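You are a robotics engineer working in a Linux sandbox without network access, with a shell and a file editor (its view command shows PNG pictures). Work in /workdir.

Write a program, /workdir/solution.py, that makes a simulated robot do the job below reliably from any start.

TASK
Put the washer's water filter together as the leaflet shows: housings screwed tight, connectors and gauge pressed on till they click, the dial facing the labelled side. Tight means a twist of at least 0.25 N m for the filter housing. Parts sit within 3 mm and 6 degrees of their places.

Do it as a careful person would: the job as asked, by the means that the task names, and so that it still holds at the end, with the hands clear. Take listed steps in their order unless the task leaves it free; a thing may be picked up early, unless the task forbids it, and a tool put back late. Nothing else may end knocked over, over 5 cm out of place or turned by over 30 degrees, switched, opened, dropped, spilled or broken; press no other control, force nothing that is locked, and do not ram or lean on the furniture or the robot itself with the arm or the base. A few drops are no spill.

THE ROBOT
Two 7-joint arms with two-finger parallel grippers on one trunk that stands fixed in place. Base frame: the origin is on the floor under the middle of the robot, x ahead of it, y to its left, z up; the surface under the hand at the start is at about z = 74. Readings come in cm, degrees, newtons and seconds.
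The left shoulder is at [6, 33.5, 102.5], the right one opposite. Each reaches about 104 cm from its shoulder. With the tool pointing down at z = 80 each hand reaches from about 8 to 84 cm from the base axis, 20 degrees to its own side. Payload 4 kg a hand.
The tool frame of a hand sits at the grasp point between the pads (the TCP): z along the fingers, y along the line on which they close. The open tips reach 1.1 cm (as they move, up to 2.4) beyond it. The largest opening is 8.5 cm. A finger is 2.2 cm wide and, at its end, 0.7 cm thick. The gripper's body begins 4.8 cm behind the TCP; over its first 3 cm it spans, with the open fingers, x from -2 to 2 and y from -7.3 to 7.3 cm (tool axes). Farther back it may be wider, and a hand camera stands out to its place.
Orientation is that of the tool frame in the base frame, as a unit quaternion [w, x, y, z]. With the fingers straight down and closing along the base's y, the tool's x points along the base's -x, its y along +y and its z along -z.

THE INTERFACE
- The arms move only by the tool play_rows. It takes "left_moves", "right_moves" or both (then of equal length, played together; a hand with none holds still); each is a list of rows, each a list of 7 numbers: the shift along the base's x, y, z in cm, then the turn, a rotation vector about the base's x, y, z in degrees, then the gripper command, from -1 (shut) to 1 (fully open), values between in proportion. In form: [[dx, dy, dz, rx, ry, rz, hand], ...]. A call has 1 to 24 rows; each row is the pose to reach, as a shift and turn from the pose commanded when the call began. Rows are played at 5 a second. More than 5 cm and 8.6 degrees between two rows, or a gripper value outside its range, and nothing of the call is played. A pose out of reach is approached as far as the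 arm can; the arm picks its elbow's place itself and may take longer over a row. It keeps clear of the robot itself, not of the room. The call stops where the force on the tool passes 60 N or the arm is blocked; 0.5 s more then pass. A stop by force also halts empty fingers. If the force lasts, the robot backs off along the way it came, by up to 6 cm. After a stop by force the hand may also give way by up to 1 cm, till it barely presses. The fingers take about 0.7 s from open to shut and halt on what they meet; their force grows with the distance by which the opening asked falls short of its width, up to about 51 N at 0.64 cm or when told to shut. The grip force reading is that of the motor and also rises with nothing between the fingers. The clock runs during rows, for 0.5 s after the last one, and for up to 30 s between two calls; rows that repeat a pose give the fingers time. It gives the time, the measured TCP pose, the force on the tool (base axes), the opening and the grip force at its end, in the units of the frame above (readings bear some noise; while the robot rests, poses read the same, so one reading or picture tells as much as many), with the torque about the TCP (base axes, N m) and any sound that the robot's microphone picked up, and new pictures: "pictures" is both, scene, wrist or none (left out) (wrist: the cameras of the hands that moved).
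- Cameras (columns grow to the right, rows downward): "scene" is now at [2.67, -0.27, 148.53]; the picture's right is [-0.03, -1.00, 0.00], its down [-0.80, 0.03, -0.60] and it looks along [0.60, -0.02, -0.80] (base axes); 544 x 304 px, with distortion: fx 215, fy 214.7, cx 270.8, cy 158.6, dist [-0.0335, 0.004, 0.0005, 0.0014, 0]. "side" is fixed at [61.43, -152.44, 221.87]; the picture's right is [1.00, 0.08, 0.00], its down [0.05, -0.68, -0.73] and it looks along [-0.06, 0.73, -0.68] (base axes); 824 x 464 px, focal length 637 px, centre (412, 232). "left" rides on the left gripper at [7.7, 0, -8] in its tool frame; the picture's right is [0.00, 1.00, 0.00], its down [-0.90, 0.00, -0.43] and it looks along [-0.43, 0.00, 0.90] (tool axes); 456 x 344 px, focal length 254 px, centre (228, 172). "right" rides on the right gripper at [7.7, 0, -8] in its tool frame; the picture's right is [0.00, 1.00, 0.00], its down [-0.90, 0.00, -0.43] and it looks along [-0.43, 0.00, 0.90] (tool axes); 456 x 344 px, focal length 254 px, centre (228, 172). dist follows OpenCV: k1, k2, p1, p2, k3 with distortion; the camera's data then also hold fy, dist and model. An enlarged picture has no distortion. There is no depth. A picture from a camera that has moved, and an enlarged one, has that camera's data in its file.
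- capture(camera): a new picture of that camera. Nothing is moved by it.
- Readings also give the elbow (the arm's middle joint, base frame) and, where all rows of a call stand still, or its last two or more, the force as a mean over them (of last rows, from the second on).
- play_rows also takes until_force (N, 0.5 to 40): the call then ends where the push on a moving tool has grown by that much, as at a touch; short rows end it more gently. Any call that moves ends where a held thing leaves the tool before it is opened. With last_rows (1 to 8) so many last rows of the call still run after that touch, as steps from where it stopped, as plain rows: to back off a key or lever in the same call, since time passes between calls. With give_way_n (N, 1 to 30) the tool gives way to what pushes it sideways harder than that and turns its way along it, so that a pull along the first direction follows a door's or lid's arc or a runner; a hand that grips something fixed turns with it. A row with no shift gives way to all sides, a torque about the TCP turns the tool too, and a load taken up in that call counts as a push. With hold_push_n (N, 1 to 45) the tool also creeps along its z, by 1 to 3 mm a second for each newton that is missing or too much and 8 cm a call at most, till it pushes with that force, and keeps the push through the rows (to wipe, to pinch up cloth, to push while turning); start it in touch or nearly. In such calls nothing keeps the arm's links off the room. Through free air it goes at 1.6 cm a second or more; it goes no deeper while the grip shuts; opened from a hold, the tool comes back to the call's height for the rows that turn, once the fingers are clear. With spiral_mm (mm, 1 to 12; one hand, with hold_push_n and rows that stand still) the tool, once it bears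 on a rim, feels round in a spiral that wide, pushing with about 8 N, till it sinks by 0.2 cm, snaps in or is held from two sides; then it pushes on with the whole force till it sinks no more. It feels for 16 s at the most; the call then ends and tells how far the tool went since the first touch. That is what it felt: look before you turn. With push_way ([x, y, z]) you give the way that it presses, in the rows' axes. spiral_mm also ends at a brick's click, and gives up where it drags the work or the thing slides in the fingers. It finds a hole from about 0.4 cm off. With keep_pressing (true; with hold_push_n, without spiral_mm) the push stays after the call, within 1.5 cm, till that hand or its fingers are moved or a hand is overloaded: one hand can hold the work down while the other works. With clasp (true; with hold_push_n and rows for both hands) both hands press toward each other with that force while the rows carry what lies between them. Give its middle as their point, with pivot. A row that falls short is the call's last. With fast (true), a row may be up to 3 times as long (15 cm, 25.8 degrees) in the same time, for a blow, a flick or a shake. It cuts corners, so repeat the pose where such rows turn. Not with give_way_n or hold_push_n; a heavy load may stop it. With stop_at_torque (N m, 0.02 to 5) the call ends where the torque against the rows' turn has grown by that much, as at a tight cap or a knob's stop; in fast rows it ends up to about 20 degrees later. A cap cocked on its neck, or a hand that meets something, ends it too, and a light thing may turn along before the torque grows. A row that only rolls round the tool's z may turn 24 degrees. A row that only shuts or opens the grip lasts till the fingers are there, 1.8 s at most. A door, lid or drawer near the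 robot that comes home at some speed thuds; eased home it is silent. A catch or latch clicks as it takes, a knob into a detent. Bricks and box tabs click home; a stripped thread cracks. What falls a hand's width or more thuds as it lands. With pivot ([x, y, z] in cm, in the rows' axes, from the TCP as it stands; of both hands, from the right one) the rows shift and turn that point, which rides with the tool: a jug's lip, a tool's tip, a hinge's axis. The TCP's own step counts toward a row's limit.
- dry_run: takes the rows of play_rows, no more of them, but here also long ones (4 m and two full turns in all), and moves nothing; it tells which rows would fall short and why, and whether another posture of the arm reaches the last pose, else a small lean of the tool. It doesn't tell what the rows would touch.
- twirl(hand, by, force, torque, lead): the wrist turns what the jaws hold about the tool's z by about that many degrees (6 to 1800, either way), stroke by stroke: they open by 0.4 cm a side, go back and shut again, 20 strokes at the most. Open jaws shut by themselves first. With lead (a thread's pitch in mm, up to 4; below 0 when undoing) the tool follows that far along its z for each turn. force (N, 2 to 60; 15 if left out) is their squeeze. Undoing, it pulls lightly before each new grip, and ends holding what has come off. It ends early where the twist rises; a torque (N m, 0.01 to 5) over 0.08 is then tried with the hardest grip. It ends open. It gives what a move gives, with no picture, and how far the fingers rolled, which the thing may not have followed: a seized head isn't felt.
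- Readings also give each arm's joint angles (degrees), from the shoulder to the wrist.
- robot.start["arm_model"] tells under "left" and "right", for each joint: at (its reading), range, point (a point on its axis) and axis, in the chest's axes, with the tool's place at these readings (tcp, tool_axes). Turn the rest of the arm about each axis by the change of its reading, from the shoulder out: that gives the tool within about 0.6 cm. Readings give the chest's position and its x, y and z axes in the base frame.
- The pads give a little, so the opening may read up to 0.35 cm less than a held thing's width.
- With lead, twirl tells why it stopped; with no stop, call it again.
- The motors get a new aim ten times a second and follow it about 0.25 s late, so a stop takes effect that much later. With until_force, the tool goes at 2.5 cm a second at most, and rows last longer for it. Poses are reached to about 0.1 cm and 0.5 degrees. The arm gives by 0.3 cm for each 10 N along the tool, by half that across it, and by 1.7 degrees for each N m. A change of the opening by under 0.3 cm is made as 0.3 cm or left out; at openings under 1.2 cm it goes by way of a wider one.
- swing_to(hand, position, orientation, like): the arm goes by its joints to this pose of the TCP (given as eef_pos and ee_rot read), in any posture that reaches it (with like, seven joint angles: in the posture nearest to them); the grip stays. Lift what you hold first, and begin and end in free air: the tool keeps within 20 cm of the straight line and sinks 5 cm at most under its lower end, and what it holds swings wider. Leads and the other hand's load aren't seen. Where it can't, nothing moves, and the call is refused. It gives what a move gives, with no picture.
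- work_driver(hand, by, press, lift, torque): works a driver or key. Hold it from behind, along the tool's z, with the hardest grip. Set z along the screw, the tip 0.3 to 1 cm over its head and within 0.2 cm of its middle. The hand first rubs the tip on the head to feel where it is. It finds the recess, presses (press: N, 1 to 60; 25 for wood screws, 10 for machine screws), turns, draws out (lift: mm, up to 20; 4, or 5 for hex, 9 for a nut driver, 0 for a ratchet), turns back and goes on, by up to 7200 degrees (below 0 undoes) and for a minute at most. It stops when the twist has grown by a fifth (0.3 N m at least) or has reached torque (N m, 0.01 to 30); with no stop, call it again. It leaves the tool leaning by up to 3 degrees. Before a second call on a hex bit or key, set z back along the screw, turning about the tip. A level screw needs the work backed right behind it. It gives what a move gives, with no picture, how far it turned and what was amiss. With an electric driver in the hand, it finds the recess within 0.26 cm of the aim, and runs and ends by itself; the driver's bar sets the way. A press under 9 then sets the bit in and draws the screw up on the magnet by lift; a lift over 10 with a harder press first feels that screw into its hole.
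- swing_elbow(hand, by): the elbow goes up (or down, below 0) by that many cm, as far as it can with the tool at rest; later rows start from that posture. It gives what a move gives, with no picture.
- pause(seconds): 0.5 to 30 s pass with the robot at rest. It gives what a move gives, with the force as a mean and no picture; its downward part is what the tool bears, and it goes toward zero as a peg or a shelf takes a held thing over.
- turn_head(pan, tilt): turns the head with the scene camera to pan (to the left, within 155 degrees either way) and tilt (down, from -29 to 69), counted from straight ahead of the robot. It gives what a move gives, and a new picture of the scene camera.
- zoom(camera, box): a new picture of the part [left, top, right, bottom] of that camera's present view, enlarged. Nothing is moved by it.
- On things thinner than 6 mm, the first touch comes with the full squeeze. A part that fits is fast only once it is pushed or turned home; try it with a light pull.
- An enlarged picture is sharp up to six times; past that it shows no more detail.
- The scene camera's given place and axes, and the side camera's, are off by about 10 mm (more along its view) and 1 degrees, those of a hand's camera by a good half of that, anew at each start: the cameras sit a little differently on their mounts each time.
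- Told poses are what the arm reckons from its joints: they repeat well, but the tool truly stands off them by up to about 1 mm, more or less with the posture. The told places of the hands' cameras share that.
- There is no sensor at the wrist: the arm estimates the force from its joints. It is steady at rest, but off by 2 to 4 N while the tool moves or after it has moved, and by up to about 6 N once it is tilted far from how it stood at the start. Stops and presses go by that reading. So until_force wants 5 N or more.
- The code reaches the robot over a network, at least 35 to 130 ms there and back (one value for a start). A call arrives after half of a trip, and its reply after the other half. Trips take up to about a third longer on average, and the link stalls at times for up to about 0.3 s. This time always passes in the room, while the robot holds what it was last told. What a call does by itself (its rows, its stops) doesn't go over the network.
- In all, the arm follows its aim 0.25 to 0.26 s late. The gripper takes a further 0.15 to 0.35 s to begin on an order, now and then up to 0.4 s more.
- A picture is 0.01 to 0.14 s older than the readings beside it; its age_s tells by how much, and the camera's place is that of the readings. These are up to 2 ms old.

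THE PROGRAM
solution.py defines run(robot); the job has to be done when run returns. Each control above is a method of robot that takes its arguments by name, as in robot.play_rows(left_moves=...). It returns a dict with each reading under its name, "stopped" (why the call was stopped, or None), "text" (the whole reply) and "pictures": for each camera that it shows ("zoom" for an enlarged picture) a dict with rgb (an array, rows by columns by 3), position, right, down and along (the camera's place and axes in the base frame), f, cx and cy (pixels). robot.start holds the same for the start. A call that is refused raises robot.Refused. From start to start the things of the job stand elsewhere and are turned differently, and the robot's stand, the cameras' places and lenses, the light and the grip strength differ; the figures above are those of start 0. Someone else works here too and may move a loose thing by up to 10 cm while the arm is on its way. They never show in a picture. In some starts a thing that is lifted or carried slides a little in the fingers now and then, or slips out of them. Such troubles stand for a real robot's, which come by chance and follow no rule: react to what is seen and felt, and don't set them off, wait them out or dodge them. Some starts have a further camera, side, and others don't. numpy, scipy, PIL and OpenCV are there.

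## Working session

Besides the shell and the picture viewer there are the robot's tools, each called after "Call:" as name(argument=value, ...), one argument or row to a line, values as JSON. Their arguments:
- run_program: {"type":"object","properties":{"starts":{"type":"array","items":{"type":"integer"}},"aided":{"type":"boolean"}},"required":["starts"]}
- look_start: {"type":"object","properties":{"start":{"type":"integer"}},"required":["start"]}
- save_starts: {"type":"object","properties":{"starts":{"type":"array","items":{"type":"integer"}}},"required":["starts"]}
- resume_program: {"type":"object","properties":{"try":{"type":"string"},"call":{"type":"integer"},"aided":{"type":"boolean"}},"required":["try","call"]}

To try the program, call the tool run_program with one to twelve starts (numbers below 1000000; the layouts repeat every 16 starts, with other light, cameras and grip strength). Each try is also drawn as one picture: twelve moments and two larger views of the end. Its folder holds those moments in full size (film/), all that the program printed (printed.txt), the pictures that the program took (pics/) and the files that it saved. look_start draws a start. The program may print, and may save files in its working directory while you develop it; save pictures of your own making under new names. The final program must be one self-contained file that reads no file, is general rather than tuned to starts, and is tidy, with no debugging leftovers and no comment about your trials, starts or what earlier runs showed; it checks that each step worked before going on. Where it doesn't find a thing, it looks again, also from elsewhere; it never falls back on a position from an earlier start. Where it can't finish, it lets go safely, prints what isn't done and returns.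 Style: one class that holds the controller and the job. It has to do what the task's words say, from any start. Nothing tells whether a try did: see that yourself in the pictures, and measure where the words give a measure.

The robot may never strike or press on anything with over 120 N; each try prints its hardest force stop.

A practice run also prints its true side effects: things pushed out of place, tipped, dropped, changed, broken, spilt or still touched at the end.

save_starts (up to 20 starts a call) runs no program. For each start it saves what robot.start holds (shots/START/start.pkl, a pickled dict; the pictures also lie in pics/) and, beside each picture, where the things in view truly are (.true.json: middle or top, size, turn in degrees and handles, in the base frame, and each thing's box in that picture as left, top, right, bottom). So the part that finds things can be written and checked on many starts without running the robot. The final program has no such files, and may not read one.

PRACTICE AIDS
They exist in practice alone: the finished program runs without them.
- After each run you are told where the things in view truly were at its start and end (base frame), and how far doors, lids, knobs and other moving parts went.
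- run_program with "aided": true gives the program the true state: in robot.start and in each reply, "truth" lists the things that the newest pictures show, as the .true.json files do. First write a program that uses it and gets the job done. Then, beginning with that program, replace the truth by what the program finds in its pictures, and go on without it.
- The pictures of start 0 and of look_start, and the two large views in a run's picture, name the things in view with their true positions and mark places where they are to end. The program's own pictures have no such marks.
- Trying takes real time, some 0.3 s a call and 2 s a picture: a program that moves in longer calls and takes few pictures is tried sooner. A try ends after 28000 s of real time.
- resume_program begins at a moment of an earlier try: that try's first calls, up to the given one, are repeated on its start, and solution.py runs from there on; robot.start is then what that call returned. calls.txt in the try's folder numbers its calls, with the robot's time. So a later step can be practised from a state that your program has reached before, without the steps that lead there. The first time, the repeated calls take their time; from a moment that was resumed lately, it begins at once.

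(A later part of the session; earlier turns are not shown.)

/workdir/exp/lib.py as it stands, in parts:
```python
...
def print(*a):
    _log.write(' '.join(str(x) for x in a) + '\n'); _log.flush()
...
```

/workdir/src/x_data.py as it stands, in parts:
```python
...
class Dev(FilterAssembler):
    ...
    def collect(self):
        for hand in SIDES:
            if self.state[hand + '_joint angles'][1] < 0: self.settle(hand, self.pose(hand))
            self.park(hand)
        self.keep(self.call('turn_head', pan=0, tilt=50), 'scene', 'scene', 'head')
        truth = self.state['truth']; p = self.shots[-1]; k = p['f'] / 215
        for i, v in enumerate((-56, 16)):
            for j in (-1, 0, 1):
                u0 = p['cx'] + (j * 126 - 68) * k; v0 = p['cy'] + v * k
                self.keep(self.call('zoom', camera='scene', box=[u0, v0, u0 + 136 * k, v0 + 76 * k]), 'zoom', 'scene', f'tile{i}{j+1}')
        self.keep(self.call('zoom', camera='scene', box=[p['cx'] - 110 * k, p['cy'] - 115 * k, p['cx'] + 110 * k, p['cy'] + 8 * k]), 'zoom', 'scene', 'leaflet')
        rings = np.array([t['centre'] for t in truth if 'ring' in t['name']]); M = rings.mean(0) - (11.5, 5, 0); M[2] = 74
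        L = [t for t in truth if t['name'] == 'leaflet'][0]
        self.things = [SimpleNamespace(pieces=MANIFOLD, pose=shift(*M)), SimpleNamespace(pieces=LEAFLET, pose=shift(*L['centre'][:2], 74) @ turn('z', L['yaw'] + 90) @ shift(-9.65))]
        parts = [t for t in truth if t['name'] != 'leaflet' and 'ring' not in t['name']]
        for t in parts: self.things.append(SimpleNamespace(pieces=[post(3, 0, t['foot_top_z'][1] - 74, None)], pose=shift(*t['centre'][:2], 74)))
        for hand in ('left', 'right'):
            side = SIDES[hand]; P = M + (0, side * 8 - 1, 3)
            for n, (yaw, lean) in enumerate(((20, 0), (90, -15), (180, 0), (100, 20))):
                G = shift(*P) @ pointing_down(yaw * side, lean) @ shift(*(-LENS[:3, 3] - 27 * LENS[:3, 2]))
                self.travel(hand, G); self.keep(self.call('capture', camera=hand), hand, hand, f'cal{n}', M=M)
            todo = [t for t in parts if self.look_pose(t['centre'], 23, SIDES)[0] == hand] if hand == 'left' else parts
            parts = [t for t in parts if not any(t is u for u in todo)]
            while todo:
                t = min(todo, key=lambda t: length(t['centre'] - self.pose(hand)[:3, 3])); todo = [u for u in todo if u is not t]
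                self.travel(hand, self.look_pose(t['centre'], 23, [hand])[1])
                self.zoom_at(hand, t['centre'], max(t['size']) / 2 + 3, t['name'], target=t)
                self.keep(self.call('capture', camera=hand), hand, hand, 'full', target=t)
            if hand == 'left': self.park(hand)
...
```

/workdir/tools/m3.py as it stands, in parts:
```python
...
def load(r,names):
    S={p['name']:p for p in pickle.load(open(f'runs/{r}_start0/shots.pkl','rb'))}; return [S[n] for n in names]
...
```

View /workdir/view/a.png

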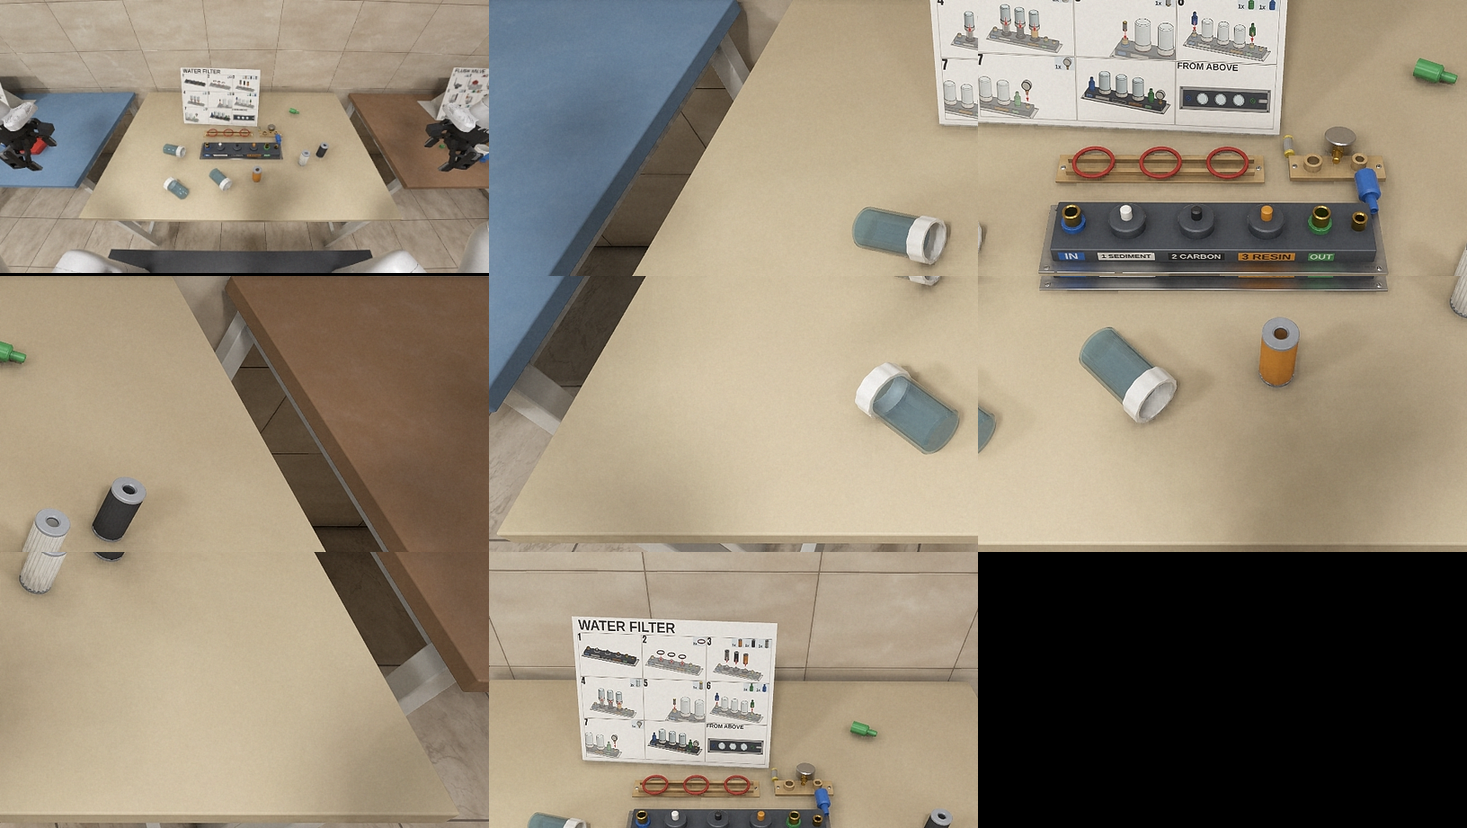

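```bash
cd /workdir; python3 - <<'E'
import json,pickle
for s in range(16):
    T=json.load(open(f'shots/{s}/pics/000_scene.true.json'))['things']
    print(s,[ (t['name'][:6],[round(c) for c in t['centre']],round(t['yaw'])) for t in T if 'ring' not in t['name']])
print(T[0]); print(T[-1])
E
```

```text
0 [('sedime', [72, -34, 78], 159), ('carbon', [79, -29, 78], -29), ('resin ', [62, -32, 78], -56), ('mesh s', [50, -31, 76], 34), ('filter', [40, 7, 77], 65), ('filter', [58, 25, 77], -79), ('filter', [73, 34, 77], 87), ('inlet ', [77, -41, 75], 151), ('outlet', [34, -26, 75], -124), ('pressu', [42, -5, 75], 3), ('leafle', [86, -1, 87], -79)]
1 [('sedime', [43, -33, 78], 127), ('carbon', [54, -22, 78], 104), ('resin ', [66, -22, 78], -103), ('mesh s', [62, -38, 76], -144), ('filter', [40, 24, 77], 35), ('filter', [48, 41, 77], 19), ('filter', [70, 48, 77], -111), ('inlet ', [82, -13, 75], 175), ('outlet', [53, -31, 75], -85), ('pressu', [36, -16, 75], -163)]
2 [('sedime', [76, -47, 78], -50), ('carbon', [62, -44, 78], 157), ('resin ', [49, -19, 78], -104), ('mesh s', [68, -16, 75], 91), ('filter', [56, 20, 77], 128), ('filter', [42, -2, 77], -65), ('filter', [79, 25, 77], 150), ('inlet ', [60, -36, 75], 86), ('outlet', [80, -18, 75], 86), ('pressu', [86, -39, 75], -75)]
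3 [('sedime', [70, -38, 78], -32), ('carbon', [39, -21, 78], 112), ('resin ', [48, 4, 78], 31), ('mesh s', [42, -2, 76], -156), ('filter', [70, 29, 77], -87), ('filter', [46, 41, 77], -123), ('filter', [41, 21, 77], 24), ('inlet ', [71, -16, 75], -2), ('outlet', [53, -27, 75], -154), ('pressu', [75, 6, 75], 171)]
4 [('sedime', [54, -29, 78], -35), ('carbon', [59, -39, 78], -122), ('resin ', [45, -7, 78], 66), ('mesh s', [76, -10, 75], 91), ('filter', [44, 9, 77], 46), ('filter', [39, 27, 77], -124), ('filter', [59, 33, 77], 75), ('inlet ', [67, -20, 75], 93), ('outlet', [91, -32, 75], -118), ('pressu', [76, -16, 76], 77), ('leafle', [90, 12, 87], -93)]
5 [('sedime', [43, -12, 78], -28), ('carbon', [62, -30, 78], -25), ('resin ', [59, -22, 78], 100), ('mesh s', [47, -6, 76], -65), ('filter', [39, 25, 77], -10), ('filter', [58, 52, 77], 87), ('filter', [62, 38, 77], 106), ('inlet ', [82, -18, 75], -145), ('outlet', [42, 4, 75], -90), ('pressu', [78, 0, 75], -1)]
6 [('sedime', [71, -42, 78], 176), ('carbon', [57, -41, 78], -164), ('resin ', [47, -27, 78], 42), ('mesh s', [65, -36, 76], 42), ('filter', [44, 10, 77], -50), ('filter', [59, 30, 77], 103), ('filter', [77, 30, 77], 50), ('inlet ', [77, -34, 75], 38), ('outlet', [36, -5, 75], 40), ('pressu', [58, -28, 75], 37)]
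7 [('sedime', [52, -39, 78], 16), ('carbon', [77, -24, 78], 87), ('resin ', [67, -26, 78], 71), ('mesh s', [72, -19, 76], -89), ('filter', [74, 32, 77], -19), ('filter', [59, 37, 77], -168), ('filter', [34, 22, 77], 93), ('inlet ', [39, -2, 75], 152), ('outlet', [59, -21, 75], -66), ('pressu', [44, 5, 75], -107)]
8 [('sedime', [75, -30, 78], 107), ('carbon', [81, 9, 78], -108), ('resin ', [49, -2, 78], -46), ('mesh s', [45, -19, 76], -22), ('filter', [69, 38, 77], -118), ('filter', [52, 39, 77], 91), ('filter', [60, 27, 77], -173), ('inlet ', [82, -31, 75], -91), ('outlet', [64, -34, 75], -119), ('pressu', [65, -23, 75], -23)]
9 [('sedime', [80, -23, 78], -106), ('carbon', [46, -39, 78], 44), ('resin ', [68, -42, 78], 9), ('mesh s', [87, -50, 76], -128), ('filter', [49, -5, 77], 109), ('filter', [69, 21, 77], 50), ('filter', [50, 24, 77], -114), ('inlet ', [81, -40, 75], 145), ('outlet', [56, -49, 75], -23), ('pressu', [45, -17, 75], 132)]
10 [('sedime', [79, -12, 78], 155), ('carbon', [70, -29, 78], -72), ('resin ', [59, -26, 78], 159), ('mesh s', [46, -21, 76], -125), ('filter', [47, 16, 77], -40), ('filter', [63, 29, 77], 108), ('filter', [75, 32, 77], 47), ('inlet ', [79, -29, 75], 18), ('outlet', [86, -35, 75], -1), ('pressu', [83, -21, 75], 157)]
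11 [('sedime', [58, -39, 78], 175), ('carbon', [78, -29, 78], -14), ('resin ', [44, -9, 78], -180), ('mesh s', [69, -28, 76], 1), ('filter', [58, 23, 77], -6), ('filter', [47, 33, 77], 49), ('filter', [45, 6, 77], 60), ('inlet ', [42, -22, 75], 153), ('outlet', [40, -32, 75], -116), ('pressu', [57, -23, 75], 80)]
12 [('sedime', [48, -32, 78], 79), ('carbon', [57, -42, 78], 167), ('resin ', [59, -34, 78], -37), ('mesh s', [62, -27, 76], 23), ('filter', [69, 42, 77], -172), ('filter', [75, 18, 77], 79), ('filter', [76, 30, 77], -2), ('inlet ', [75, -10, 75], 151), ('outlet', [43, -24, 75], -145), ('pressu', [67, -42, 75], -67)]
13 [('sedime', [42, -13, 78], -32), ('carbon', [60, -33, 78], 28), ('resin ', [81, -6, 78], -82), ('mesh s', [46, -31, 76], -79), ('filter', [46, 0, 77], -13), ('filter', [56, 37, 77], -11), ('filter', [74, 36, 77], -160), ('inlet ', [77, -37, 75], -103), ('outlet', [50, -13, 75], -81), ('pressu', [65, -24, 75], 158)]
14 [('sedime', [58, -28, 78], -23), ('carbon', [86, -32, 78], -65), ('resin ', [42, -20, 78], -95), ('mesh s', [64, -43, 76], 39), ('filter', [39, 6, 77], -65), ('filter', [56, 26, 77], -160), ('filter', [85, 30, 77], 45), ('inlet ', [61, -37, 75], 118), ('outlet', [50, -13, 75], -114), ('pressu', [48, -4, 75], 70)]
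15 [('sedime', [47, -21, 78], 47), ('carbon', [80, -41, 78], 121), ('resin ', [80, -32, 78], -124), ('mesh s', [54, -11, 75], -90), ('filter', [67, 21, 77], -112), ('filter', [42, 14, 77], 107), ('filter', [54, 19, 77], 162), ('inlet ', [56, -52, 75], -96), ('outlet', [40, -23, 75], 88), ('pressu', [46, -5, 75], -136)]
{'name': 'sealing ring', 'centre': [72.5, 5.7, 75.4], 'size': [5.5, 5.5, 0.5], 'yaw': -90.0, 'tilt': 0, 'foot_top_z': [75.2, 75.7], 'box': [203, 132, 218, 144]}
{'name': 'pressure gauge', 'centre': [46.1, -4.8, 75.0], 'size': [4.2, 2.0, 6.7], 'yaw': -136.0, 'tilt': 90, 'foot_top_z': [74.0, 76.0], 'box': [242, 182, 257, 201]}
```

```bash
cd /workdir; python3 - <<'E'
s=open('src/x_data.py').read()
s=s.replace("L = [t for t in truth if t['name'] == 'leaflet'][0]","L = ([t for t in truth + self.robot.start['truth'] if t['name'] == 'leaflet'] + [dict(centre=M + (29, 5, 0), yaw=-90)])[0]")
s=s.replace("t['name'] != 'leaflet' and 'ring' not in t['name']","t['name'].split()[-1] in ('cartridge', 'strainer', 'housing', 'connector', 'gauge')")
s=s.replace("if 'ring' in t['name']","if 'sealing ring' in t['name']")
open('src/x_data.py','w').write(s)
E
cat src/a_geo.py src/b_things.py src/d_motion.py src/x_data.py > solution.py
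```

```text
(no output)
```

Call:
run_program(
  starts=[4,6,13,2],
  aided=true,
)

```text
start 4: the program ran to its end; ended at 29 s after 20 calls; force stops 0; side effects: none; picture: runs/016_start4/film.png
truly, at the start (base frame, cm): sealing ring middle [72.5, 15.7, 75.4], turned -90.0 degrees; sediment cartridge middle [53.9, -29.3, 78.0], turned -35.0 degrees; sealing ring middle [72.5, 7.0, 75.4], turned -90.0 degrees; carbon cartridge middle [58.6, -39.2, 78.0], turned -122.0 degrees; sealing ring middle [72.5, -1.7, 75.4], turned -90.0 degrees; resin cartridge middle [45.1, -6.9, 78.0], turned 66.0 degrees; mesh strainer middle [76.2, -9.9, 74.7], turned 91.0 degrees; filter housing middle [43.5, 9.1, 76.8], turned 46.0 degrees; filter housing middle [38.9, 26.9, 76.8], turned -124.0 degrees; filter housing middle [59.3, 33.0, 76.8], turned 75.0 degrees; inlet connector middle [67.4, -19.5, 75.4], turned 93.0 degrees; outlet connector middle [90.6, -32.1, 75.4], turned -118.0 degrees; pressure gauge middle [75.5, -16.5, 75.5], turned 77.0 degrees; leaflet middle [89.5, 11.6, 87.3], turned -93.0 degrees
truly, at the end (base frame, cm): sealing ring middle [72.5, 15.7, 75.4], turned -90.0 degrees; sediment cartridge middle [53.9, -29.3, 78.0], turned -35.0 degrees; sealing ring middle [72.5, 7.0, 75.4], turned -90.0 degrees; carbon cartridge middle [58.6, -39.2, 78.0], turned -122.0 degrees; sealing ring middle [72.5, -1.7, 75.4], turned -90.0 degrees; resin cartridge middle [45.1, -6.9, 78.0], turned 66.0 degrees; mesh strainer middle [76.2, -9.9, 74.7], turned 91.0 degrees; filter housing middle [43.5, 9.1, 76.8], turned 46.0 degrees; filter housing middle [38.9, 26.9, 76.8], turned -124.0 degrees; filter housing middle [59.3, 33.0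, 76.8], turned 75.0 degrees; inlet connector middle [67.4, -19.5, 75.4], turned 93.0 degrees; outlet connector middle [90.6, -32.1, 75.4], turned -118.0 degrees; pressure gauge middle [75.5, -16.5, 75.5], turned 77.0 degrees; leaflet middle [89.5, 11.6, 87.3], turned -93.0 degrees

start 6: the program ran to its end; ended at 72 s after 61 calls; force stops 0; side effects: none; picture: runs/016_start6/film.png
truly, at the start (base frame, cm): sealing ring middle [67.5, 15.7, 75.4], turned -90.0 degrees; sediment cartridge middle [71.2, -41.6, 78.0], turned 176.0 degrees; sealing ring middle [67.5, 7.0, 75.4], turned -90.0 degrees; carbon cartridge middle [56.9, -41.2, 78.0], turned -164.0 degrees; sealing ring middle [67.5, -1.7, 75.4], turned -90.0 degrees; resin cartridge middle [47.1, -27.2, 78.0], turned 42.0 degrees; mesh strainer middle [64.6, -36.5, 75.6], turned 42.0 degrees; filter housing middle [43.9, 9.9, 76.8], turned -50.0 degrees; filter housing middle [59.0, 30.2, 76.8], turned 103.0 degrees; filter housing middle [77.3, 30.0, 76.8], turned 50.0 degrees; inlet connector middle [77.1, -34.4, 75.4], turned 38.0 degrees; outlet connector middle [36.5, -4.8, 75.4], turned 40.0 degrees; pressure gauge middle [58.1, -27.5, 75.0], turned 37.0 degrees
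truly, at the end (base frame, cm): sealing ring middle [67.5, 15.7, 75.4], turned -90.0 degrees; sediment cartridge middle [71.2, -41.6, 78.0], turned 176.0 degrees; sealing ring middle [67.5, 7.0, 75.4], turned -90.0 degrees; carbon cartridge middle [56.9, -41.2, 78.0], turned -164.0 degrees; sealing ring middle [67.5, -1.7, 75.4], turned -90.0 degrees; resin cartridge middle [47.1, -27.2, 78.0], turned 42.0 degrees; mesh strainer middle [64.6, -36.5, 75.6], turned 42.0 degrees; filter housing middle [43.9, 9.9, 76.8], turned -50.0 degrees; filter housing middle [59.0, 30.2, 76.8], turned 103.0 degrees; filter housing middle [77.3, 30.0, 76.8], turned 50.0 degrees; inlet connector middle [77.1, -34.4, 75.4], turned 38.0 degrees; outlet connector middle [36.5, -4.8, 75.4], turned 40.0 degrees; pressure gauge middle [58.1, -27.5, 75.0], turned 37.0 degrees; leaflet middle [91.6, 0.8, 87.3], turned -90.0 degrees

start 13: the program ran to its end; ended at 31 s after 21 calls; force stops 0; side effects: none; picture: runs/016_start13/film.png
truly, at the start (base frame, cm): sealing ring middle [72.5, 15.7, 75.4], turned -90.0 degrees; sediment cartridge middle [42.5, -13.3, 78.0], turned -32.0 degrees; sealing ring middle [72.5, 7.0, 75.4], turned -90.0 degrees; carbon cartridge middle [59.5, -33.1, 78.0], turned 28.0 degrees; sealing ring middle [72.5, -1.7, 75.4], turned -90.0 degrees; resin cartridge middle [81.0, -5.9, 78.0], turned -82.0 degrees; mesh strainer middle [45.8, -31.2, 75.6], turned -79.0 degrees; filter housing middle [46.5, 0.5, 76.8], turned -13.0 degrees; filter housing middle [55.8, 36.9, 76.8], turned -11.0 degrees; filter housing middle [73.6, 35.5, 76.8], turned -160.0 degrees; inlet connector middle [76.7, -36.8, 75.4], turned -103.0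 degrees; outlet connector middle [49.8, -13.4, 75.4], turned -81.0 degrees; pressure gauge middle [65.1, -23.5, 75.1], turned 158.0 degrees
truly, at the end (base frame, cm): sealing ring middle [72.5, 15.7, 75.4], turned -90.0 degrees; sediment cartridge middle [42.5, -13.3, 78.0], turned -32.0 degrees; sealing ring middle [72.5, 7.0, 75.4], turned -90.0 degrees; carbon cartridge middle [59.5, -33.1, 78.0], turned 28.0 degrees; sealing ring middle [72.5, -1.7, 75.4], turned -90.0 degrees; resin cartridge middle [81.0, -5.9, 78.0], turned -82.0 degrees; mesh strainer middle [45.8, -31.2, 75.6], turned -79.0 degrees; filter housing middle [46.5, 0.5, 76.8], turned -13.0 degrees; filter housing middle [55.8, 36.9, 76.8], turned -11.0 degrees; filter housing middle [73.6, 35.5, 76.8], turned -160.0 degrees; inlet connector middle [76.7, -36.8, 75.4], turned -103.0 degrees; outlet connector middle [49.8, -13.4, 75.4], turned -81.0 degrees; pressure gauge middle [65.1, -23.5, 75.1], turned 158.0 degrees; leaflet middle [95.8, 2.1, 87.3], turned -92.0 degrees

start 2: the program ran to its end; ended at 30 s after 21 calls; force stops 0; side effects: none; picture: runs/016_start2/film.png
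truly, at the start (base frame, cm): sealing ring middle [72.5, 5.7, 75.4], turned -90.0 degrees; sediment cartridge middle [75.7, -46.9, 78.0], turned -50.0 degrees; sealing ring middle [72.5, -3.0, 75.4], turned -90.0 degrees; carbon cartridge middle [62.4, -44.3, 78.0], turned 157.0 degrees; sealing ring middle [72.5, -11.7, 75.4], turned -90.0 degrees; resin cartridge middle [48.6, -19.3, 78.0], turned -104.0 degrees; mesh strainer middle [68.2, -16.2, 74.7], turned 91.0 degrees; filter housing middle [56.1, 19.5, 76.8], turned 128.0 degrees; filter housing middle [42.4, -1.8, 76.8], turned -65.0 degrees; filter housing middle [78.9, 24.6, 76.8], turned 150.0 degrees; inlet connector middle [59.9, -35.5, 75.4], turned 86.0 degrees; outlet connector middle [79.5, -17.6, 75.4], turned 86.0 degrees; pressure gauge middle [85.6, -38.9, 75.0], turned -75.0 degrees
truly, at the end (base frame, cm): sealing ring middle [72.5, 5.7, 75.4], turned -90.0 degrees; sediment cartridge middle [75.7, -46.9, 78.0], turned -50.0 degrees; sealing ring middle [72.5, -3.0, 75.4], turned -90.0 degrees; carbon cartridge middle [62.4, -44.3, 78.0], turned 157.0 degrees; sealing ring middle [72.5, -11.7, 75.4], turned -90.0 degrees; resin cartridge middle [48.6, -19.3, 78.0], turned -104.0 degrees; mesh strainer middle [68.2, -16.2, 74.7], turned 91.0 degrees; filter housing middle [56.1, 19.5, 76.8], turned 128.0 degrees; filter housing middle [42.4, -1.8, 76.8], turned -65.0 degrees; filter housing middle [78.9, 24.6, 76.8], turned 150.0 degrees; inlet connector middle [59.9, -35.5, 75.4], turned 86.0 degrees; outlet connector middle [79.5, -17.6, 75.4], turned 86.0 degrees; pressure gauge middle [85.6, -38.9, 75.0], turned -75.0 degrees; leaflet middle [97.3, -6.0, 87.3], turned -101.0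 degrees
```

```bash
cd /workdir; for d in runs/016*; do echo $d; tail -n 1 $d/calls.txt; grep -c . $d/log.txt; grep -A8 -E "Traceback" $d/log.txt; grep -E "SWING|STOP" $d/log.txt; done
```

```text
runs/016_start13
20 31.0 s play_rows
38
Traceback (most recent call last):
  File "solution.py", line 454, in run
    try: d.collect()
         ~~~~~~~~~^^
  File "solution.py", line 443, in collect
    self.travel(hand, G); self.keep(self.call('capture', camera=hand), hand, hand, f'cal{n}', M=M)
    ~~~~~~~~~~~^^^^^^^^^
  File "solution.py", line 382, in travel
    self.settle(hand, goal)
runs/016_start2
20 30.0 s play_rows
38
Traceback (most recent call last):
  File "solution.py", line 454, in run
    try: d.collect()
         ~~~~~~~~~^^
  File "solution.py", line 443, in collect
    self.travel(hand, G); self.keep(self.call('capture', camera=hand), hand, hand, f'cal{n}', M=M)
    ~~~~~~~~~~~^^^^^^^^^
  File "solution.py", line 382, in travel
    self.settle(hand, goal)
runs/016_start4
19 28.4 s play_rows
37
Traceback (most recent call last):
  File "solution.py", line 454, in run
    try: d.collect()
         ~~~~~~~~~^^
  File "solution.py", line 443, in collect
    self.travel(hand, G); self.keep(self.call('capture', camera=hand), hand, hand, f'cal{n}', M=M)
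    ~~~~~~~~~~~^^^^^^^^^
  File "solution.py", line 382, in travel
    self.settle(hand, goal)
runs/016_start6
61 71.8 s capture
26
   SWING 3.9 21.522645685886676
   SWING 8.2 22.052096093493986
   SWING 1.8999999999999986 23.95612737657054
   SWING 2.1999999999999993 22.49353198212616
```

```bash
cd /workdir; cat runs/016_start4/log.txt | cut -c1-200 | grep -v "^  *[~^]"; cat runs/016_start6/log.txt | cut -c1-170
```

```text
t=3.2 left at [ 36.  60. 104.] slack 16 swivel 23 miss [ 0.02 -0.05 -0.01  0.06  0.25  0.18] q [-80.9, 21.7, -54.5, 90.4, 17.9, 77.0, 104.3]
t=6.6 right at [ 36. -60. 104.] slack 16 swivel 11 miss [ 0.06 -0.01 -0.02 -0.24  0.1  -0.1 ] q [-64.4, 16.2, -29.2, 90.9, 7.9, 75.1, 114.2]
t=13.1 left at [57.27  7.64 93.35] slack 37 swivel 46 miss [ 0.05 -0.03 -0.01 -0.23 -0.04 -0.39] q [1.9, 52.2, -56.9, 66.7, 42.1, 81.3, 106.6]
   SWING 2.9000000000000004 24.067878091913915
t=19.4 left at [61.    9.4  93.82] slack 42 swivel 17 miss [ 0.08  0.13 -0.06  0.19  0.42  0.11] q [5.0, 42.5, -21.4, 68.8, 0.2, 64.9, 69.6]
t=22.6 left at [64.97  9.   93.35] slack 29 swivel -3 miss [-0.03  0.06 -0.09  0.11 -0.23 -0.  ] q [24.2, 50.9, 6.2, 47.7, -5.0, 81.8, -19.5]
   SWING 2.1999999999999993 22.714226064469294
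   STOP None ['left hand out of reach, approached as far as the arm can: row 11 (row 11: joint 4, 6 at its end (1 is at the shoulder); short by 1.7 cm and 2.0 degrees)']
t=28.4 left at [62.62 -0.18 91.01] slack -8 swivel 64 miss [ 0.9  -1.42 -0.43  0.38  0.6  -2.1 ] q [35.8, 75.5, -21.3, 1.3, 36.1, 116.9, 46.7]
Traceback (most recent call last):
  File "solution.py", line 454, in run
    try: d.collect()
  File "solution.py", line 443, in collect
    self.travel(hand, G); self.keep(self.call('capture', camera=hand), hand, hand, f'cal{n}', M=M)
  File "solution.py", line 382, in travel
    self.settle(hand, goal)
  File "solution.py", line 404, in settle
    super().settle(hand, goal)
  File "solution.py", line 329, in settle
    self.call('swing_to', hand=hand, position=goal[:3, 3].tolist(), orientation=[w, x, y, z],
  File "solution.py", line 398, in call
    r = super().call(control, **k)
  File "solution.py", line 266, in call
    reply = getattr(self.robot, control)(**arguments)
Refused: it found no way there; nothing moved

t=3.4 left at [ 36.  60. 104.] slack 16 swivel -4 miss [ 0.    0.05 -0.02 -0.09  0.07  0.02] q [-27.8, 13.8, 18.5, 92.2, -4.6, 74.7, 126.9]
   SWING 3.9 21.522645685886676
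t=7.3 right at [ 43.23 -32.99 109.05] slack -6 swivel 52 miss [0. 0. 0. 0. 0. 0.] q [120.4, -34.6, 81.7, 90.9, 34.3, 93.9, 142.2]
   SWING 8.2 22.052096093493986
t=18.7 right at [ 36. -60. 104.] slack 16 swivel 12 miss [ 0.01  0.03  0.05 -0.46  0.37  0.46] q [-67.0, 16.8, -32.5, 90.7, 8.7, 75.2, 112.9]
t=24.1 left at [52.27  7.64 93.35] slack 36 swivel 43 miss [ 0.01  0.05  0.02  0.13 -0.09 -0.04] q [-0.1, 47.1, -57.3, 77.7, 39.2, 75.9, 102.2]
   SWING 1.8999999999999986 23.95612737657054
t=28.5 left at [56.    9.4  93.82] slack 36 swivel 17 miss [ 0.02 -0.02 -0.01  0.03  0.22 -0.19] q [3.4, 36.9, -23.9, 80.2, 0.3, 59.3, 67.4]
t=31.7 left at [59.97  9.   93.35] slack 35 swivel -2 miss [ 0.03  0.04 -0.    0.   -0.11  0.11] q [26.5, 43.4, 5.5, 62.9, -4.0, 74.0, -21.3]
   SWING 2.1999999999999993 22.49353198212616
t=37.1 left at [57.62 -0.18 91.01] slack 7 swivel 31 miss [ 0.04  0.09  0.1  -0.37  0.01 -0.05] q [33.4, 65.9, -29.6, 27.9, 38.4, 106.3, 34.7]
t=39.4 left at [43.9   7.66 89.54] slack 30 swivel 29 miss [ 0.01 -0.06 -0.09  0.    0.16 -0.32] q [4.5, 37.1, -46.1, 96.7, 30.5, 59.3, 28.9]
t=41.0 left at [35.92 -6.96 88.14] slack 36 swivel 34 miss [-0.02  0.09 -0.01  0.12 -0.34  0.37] q [25.9, 44.2, -47.3, 88.3, 34.7, 63.1, 24.1]
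t=43.9 left at [60.58 28.62 89.54] slack 40 swivel 26 miss [-0.02 -0.14 -0.04  0.06 -0.15 -0.08] q [-13.8, 44.6, -34.4, 76.4, 25.5, 66.9, 22.1]
t=45.7 left at [73.46 32.22 88.95] slack 23 swivel 29 miss [-0.03  0.06  0.01 -0.41 -0.26 -0.09] q [-27.2, 48.8, -37.7, 80.3, 19.6, 33.2, 22.2]
t=48.7 left at [ 36.  60. 104.] slack 16 swivel 30 miss [ 0.04  0.03 -0.03  0.46  0.37 -0.14] q [-86.2, 25.8, -65.0, 90.3, 23.1, 78.9, 98.8]
t=52.1 right at [52.27 -5.64 93.35] slack 37 swivel 34 miss [ 0.05  0.06  0.04  0.11 -0.02 -0.08] q [6.8, 44.1, -46.2, 75.6, 31.7, 73.4, 106.4]
t=54.7 right at [56.   -7.4  93.82] slack 36 swivel 26 miss [-0.08  0.05 -0.03 -0.11  0.26  0.52] q [-1.2, 40.6, -37.2, 78.5, 11.5, 60.0, 57.2]
t=57.8 right at [59.97 -7.   93.35] slack 34 swivel 7 miss [ 0.04 -0.1   0.03 -0.23 -0.23 -0.23] q [22.6, 45.0, -6.6, 60.1, 4.5, 75.2, -28.2]
t=60.7 right at [57.62  2.18 91.01] slack 4 swivel 16 miss [-0.03 -0.01 -0.08 -0.37  0.13 -0.13] q [38.4, 67.3, -11.9, 20.7, 23.5, 107.7, 39.7]
t=62.9 right at [ 59.22 -25.56  87.74] slack 40 swivel 15 miss [ 0.04 -0.08  0.    0.06 -0.1  -0.16] q [-2.9, 41.4, -19.0, 80.8, 14.3, 60.3, 41.4]
t=64.4 right at [ 47.68 -25.04  90.74] slack 26 swivel 13 miss [ 0.02  0.08  0.09  0.32 -0.04 -0.21] q [-7.1, 27.1, -25.3, 102.3, 14.3, 53.8, 50.9]
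t=66.8 right at [ 58.02 -39.26  90.74] slack 37 swivel 14 miss [-0.04 -0.08 -0.15 -0.3  -0.17  0.25] q [-18.2, 37.7, -19.0, 81.3, 12.5, 63.2, 56.8]
t=68.7 right at [ 65.18 -34.34  88.34] slack 41 swivel 18 miss [ 0.02  0.15  0.03 -0.12  0.34  0.21] q [-11.7, 47.9, -21.2, 67.1, 16.8, 67.6, 65.6]
t=70.0 right at [ 71.78 -39.44  90.74] slack 29 swivel 20 miss [ 0.07 -0.08  0.04  0.21 -0.27  0.11] q [-11.5, 57.8, -20.0, 40.7, 17.1, 83.7, 73.4]
t=71.5 right at [ 76.53 -35.38  88.29] slack 32 swivel 24 miss [-0.1   0.04 -0.05  0.05 -0.25 -0.03] q [-14.8, 61.9, -23.7, 39.2, 7.6, 74.7, 62.7]
```

```bash
cd /workdir; sed -i 's/(180, 0), (100, 20))/(180, 0), (100, 5))/' src/x_data.py; sed -i "s/                self.travel(hand, G); self.keep(self.call('capture', camera=hand), hand, hand, f'cal{n}', M=M)/                if slack(hand, G) > 8: self.travel(hand, G); self.keep(self.call('capture', camera=hand), hand, hand, f'cal{n}', M=M)/" src/x_data.py; cat src/a_geo.py src/b_things.py src/d_motion.py src/x_data.py > solution.py
```

```text
(no output)
```

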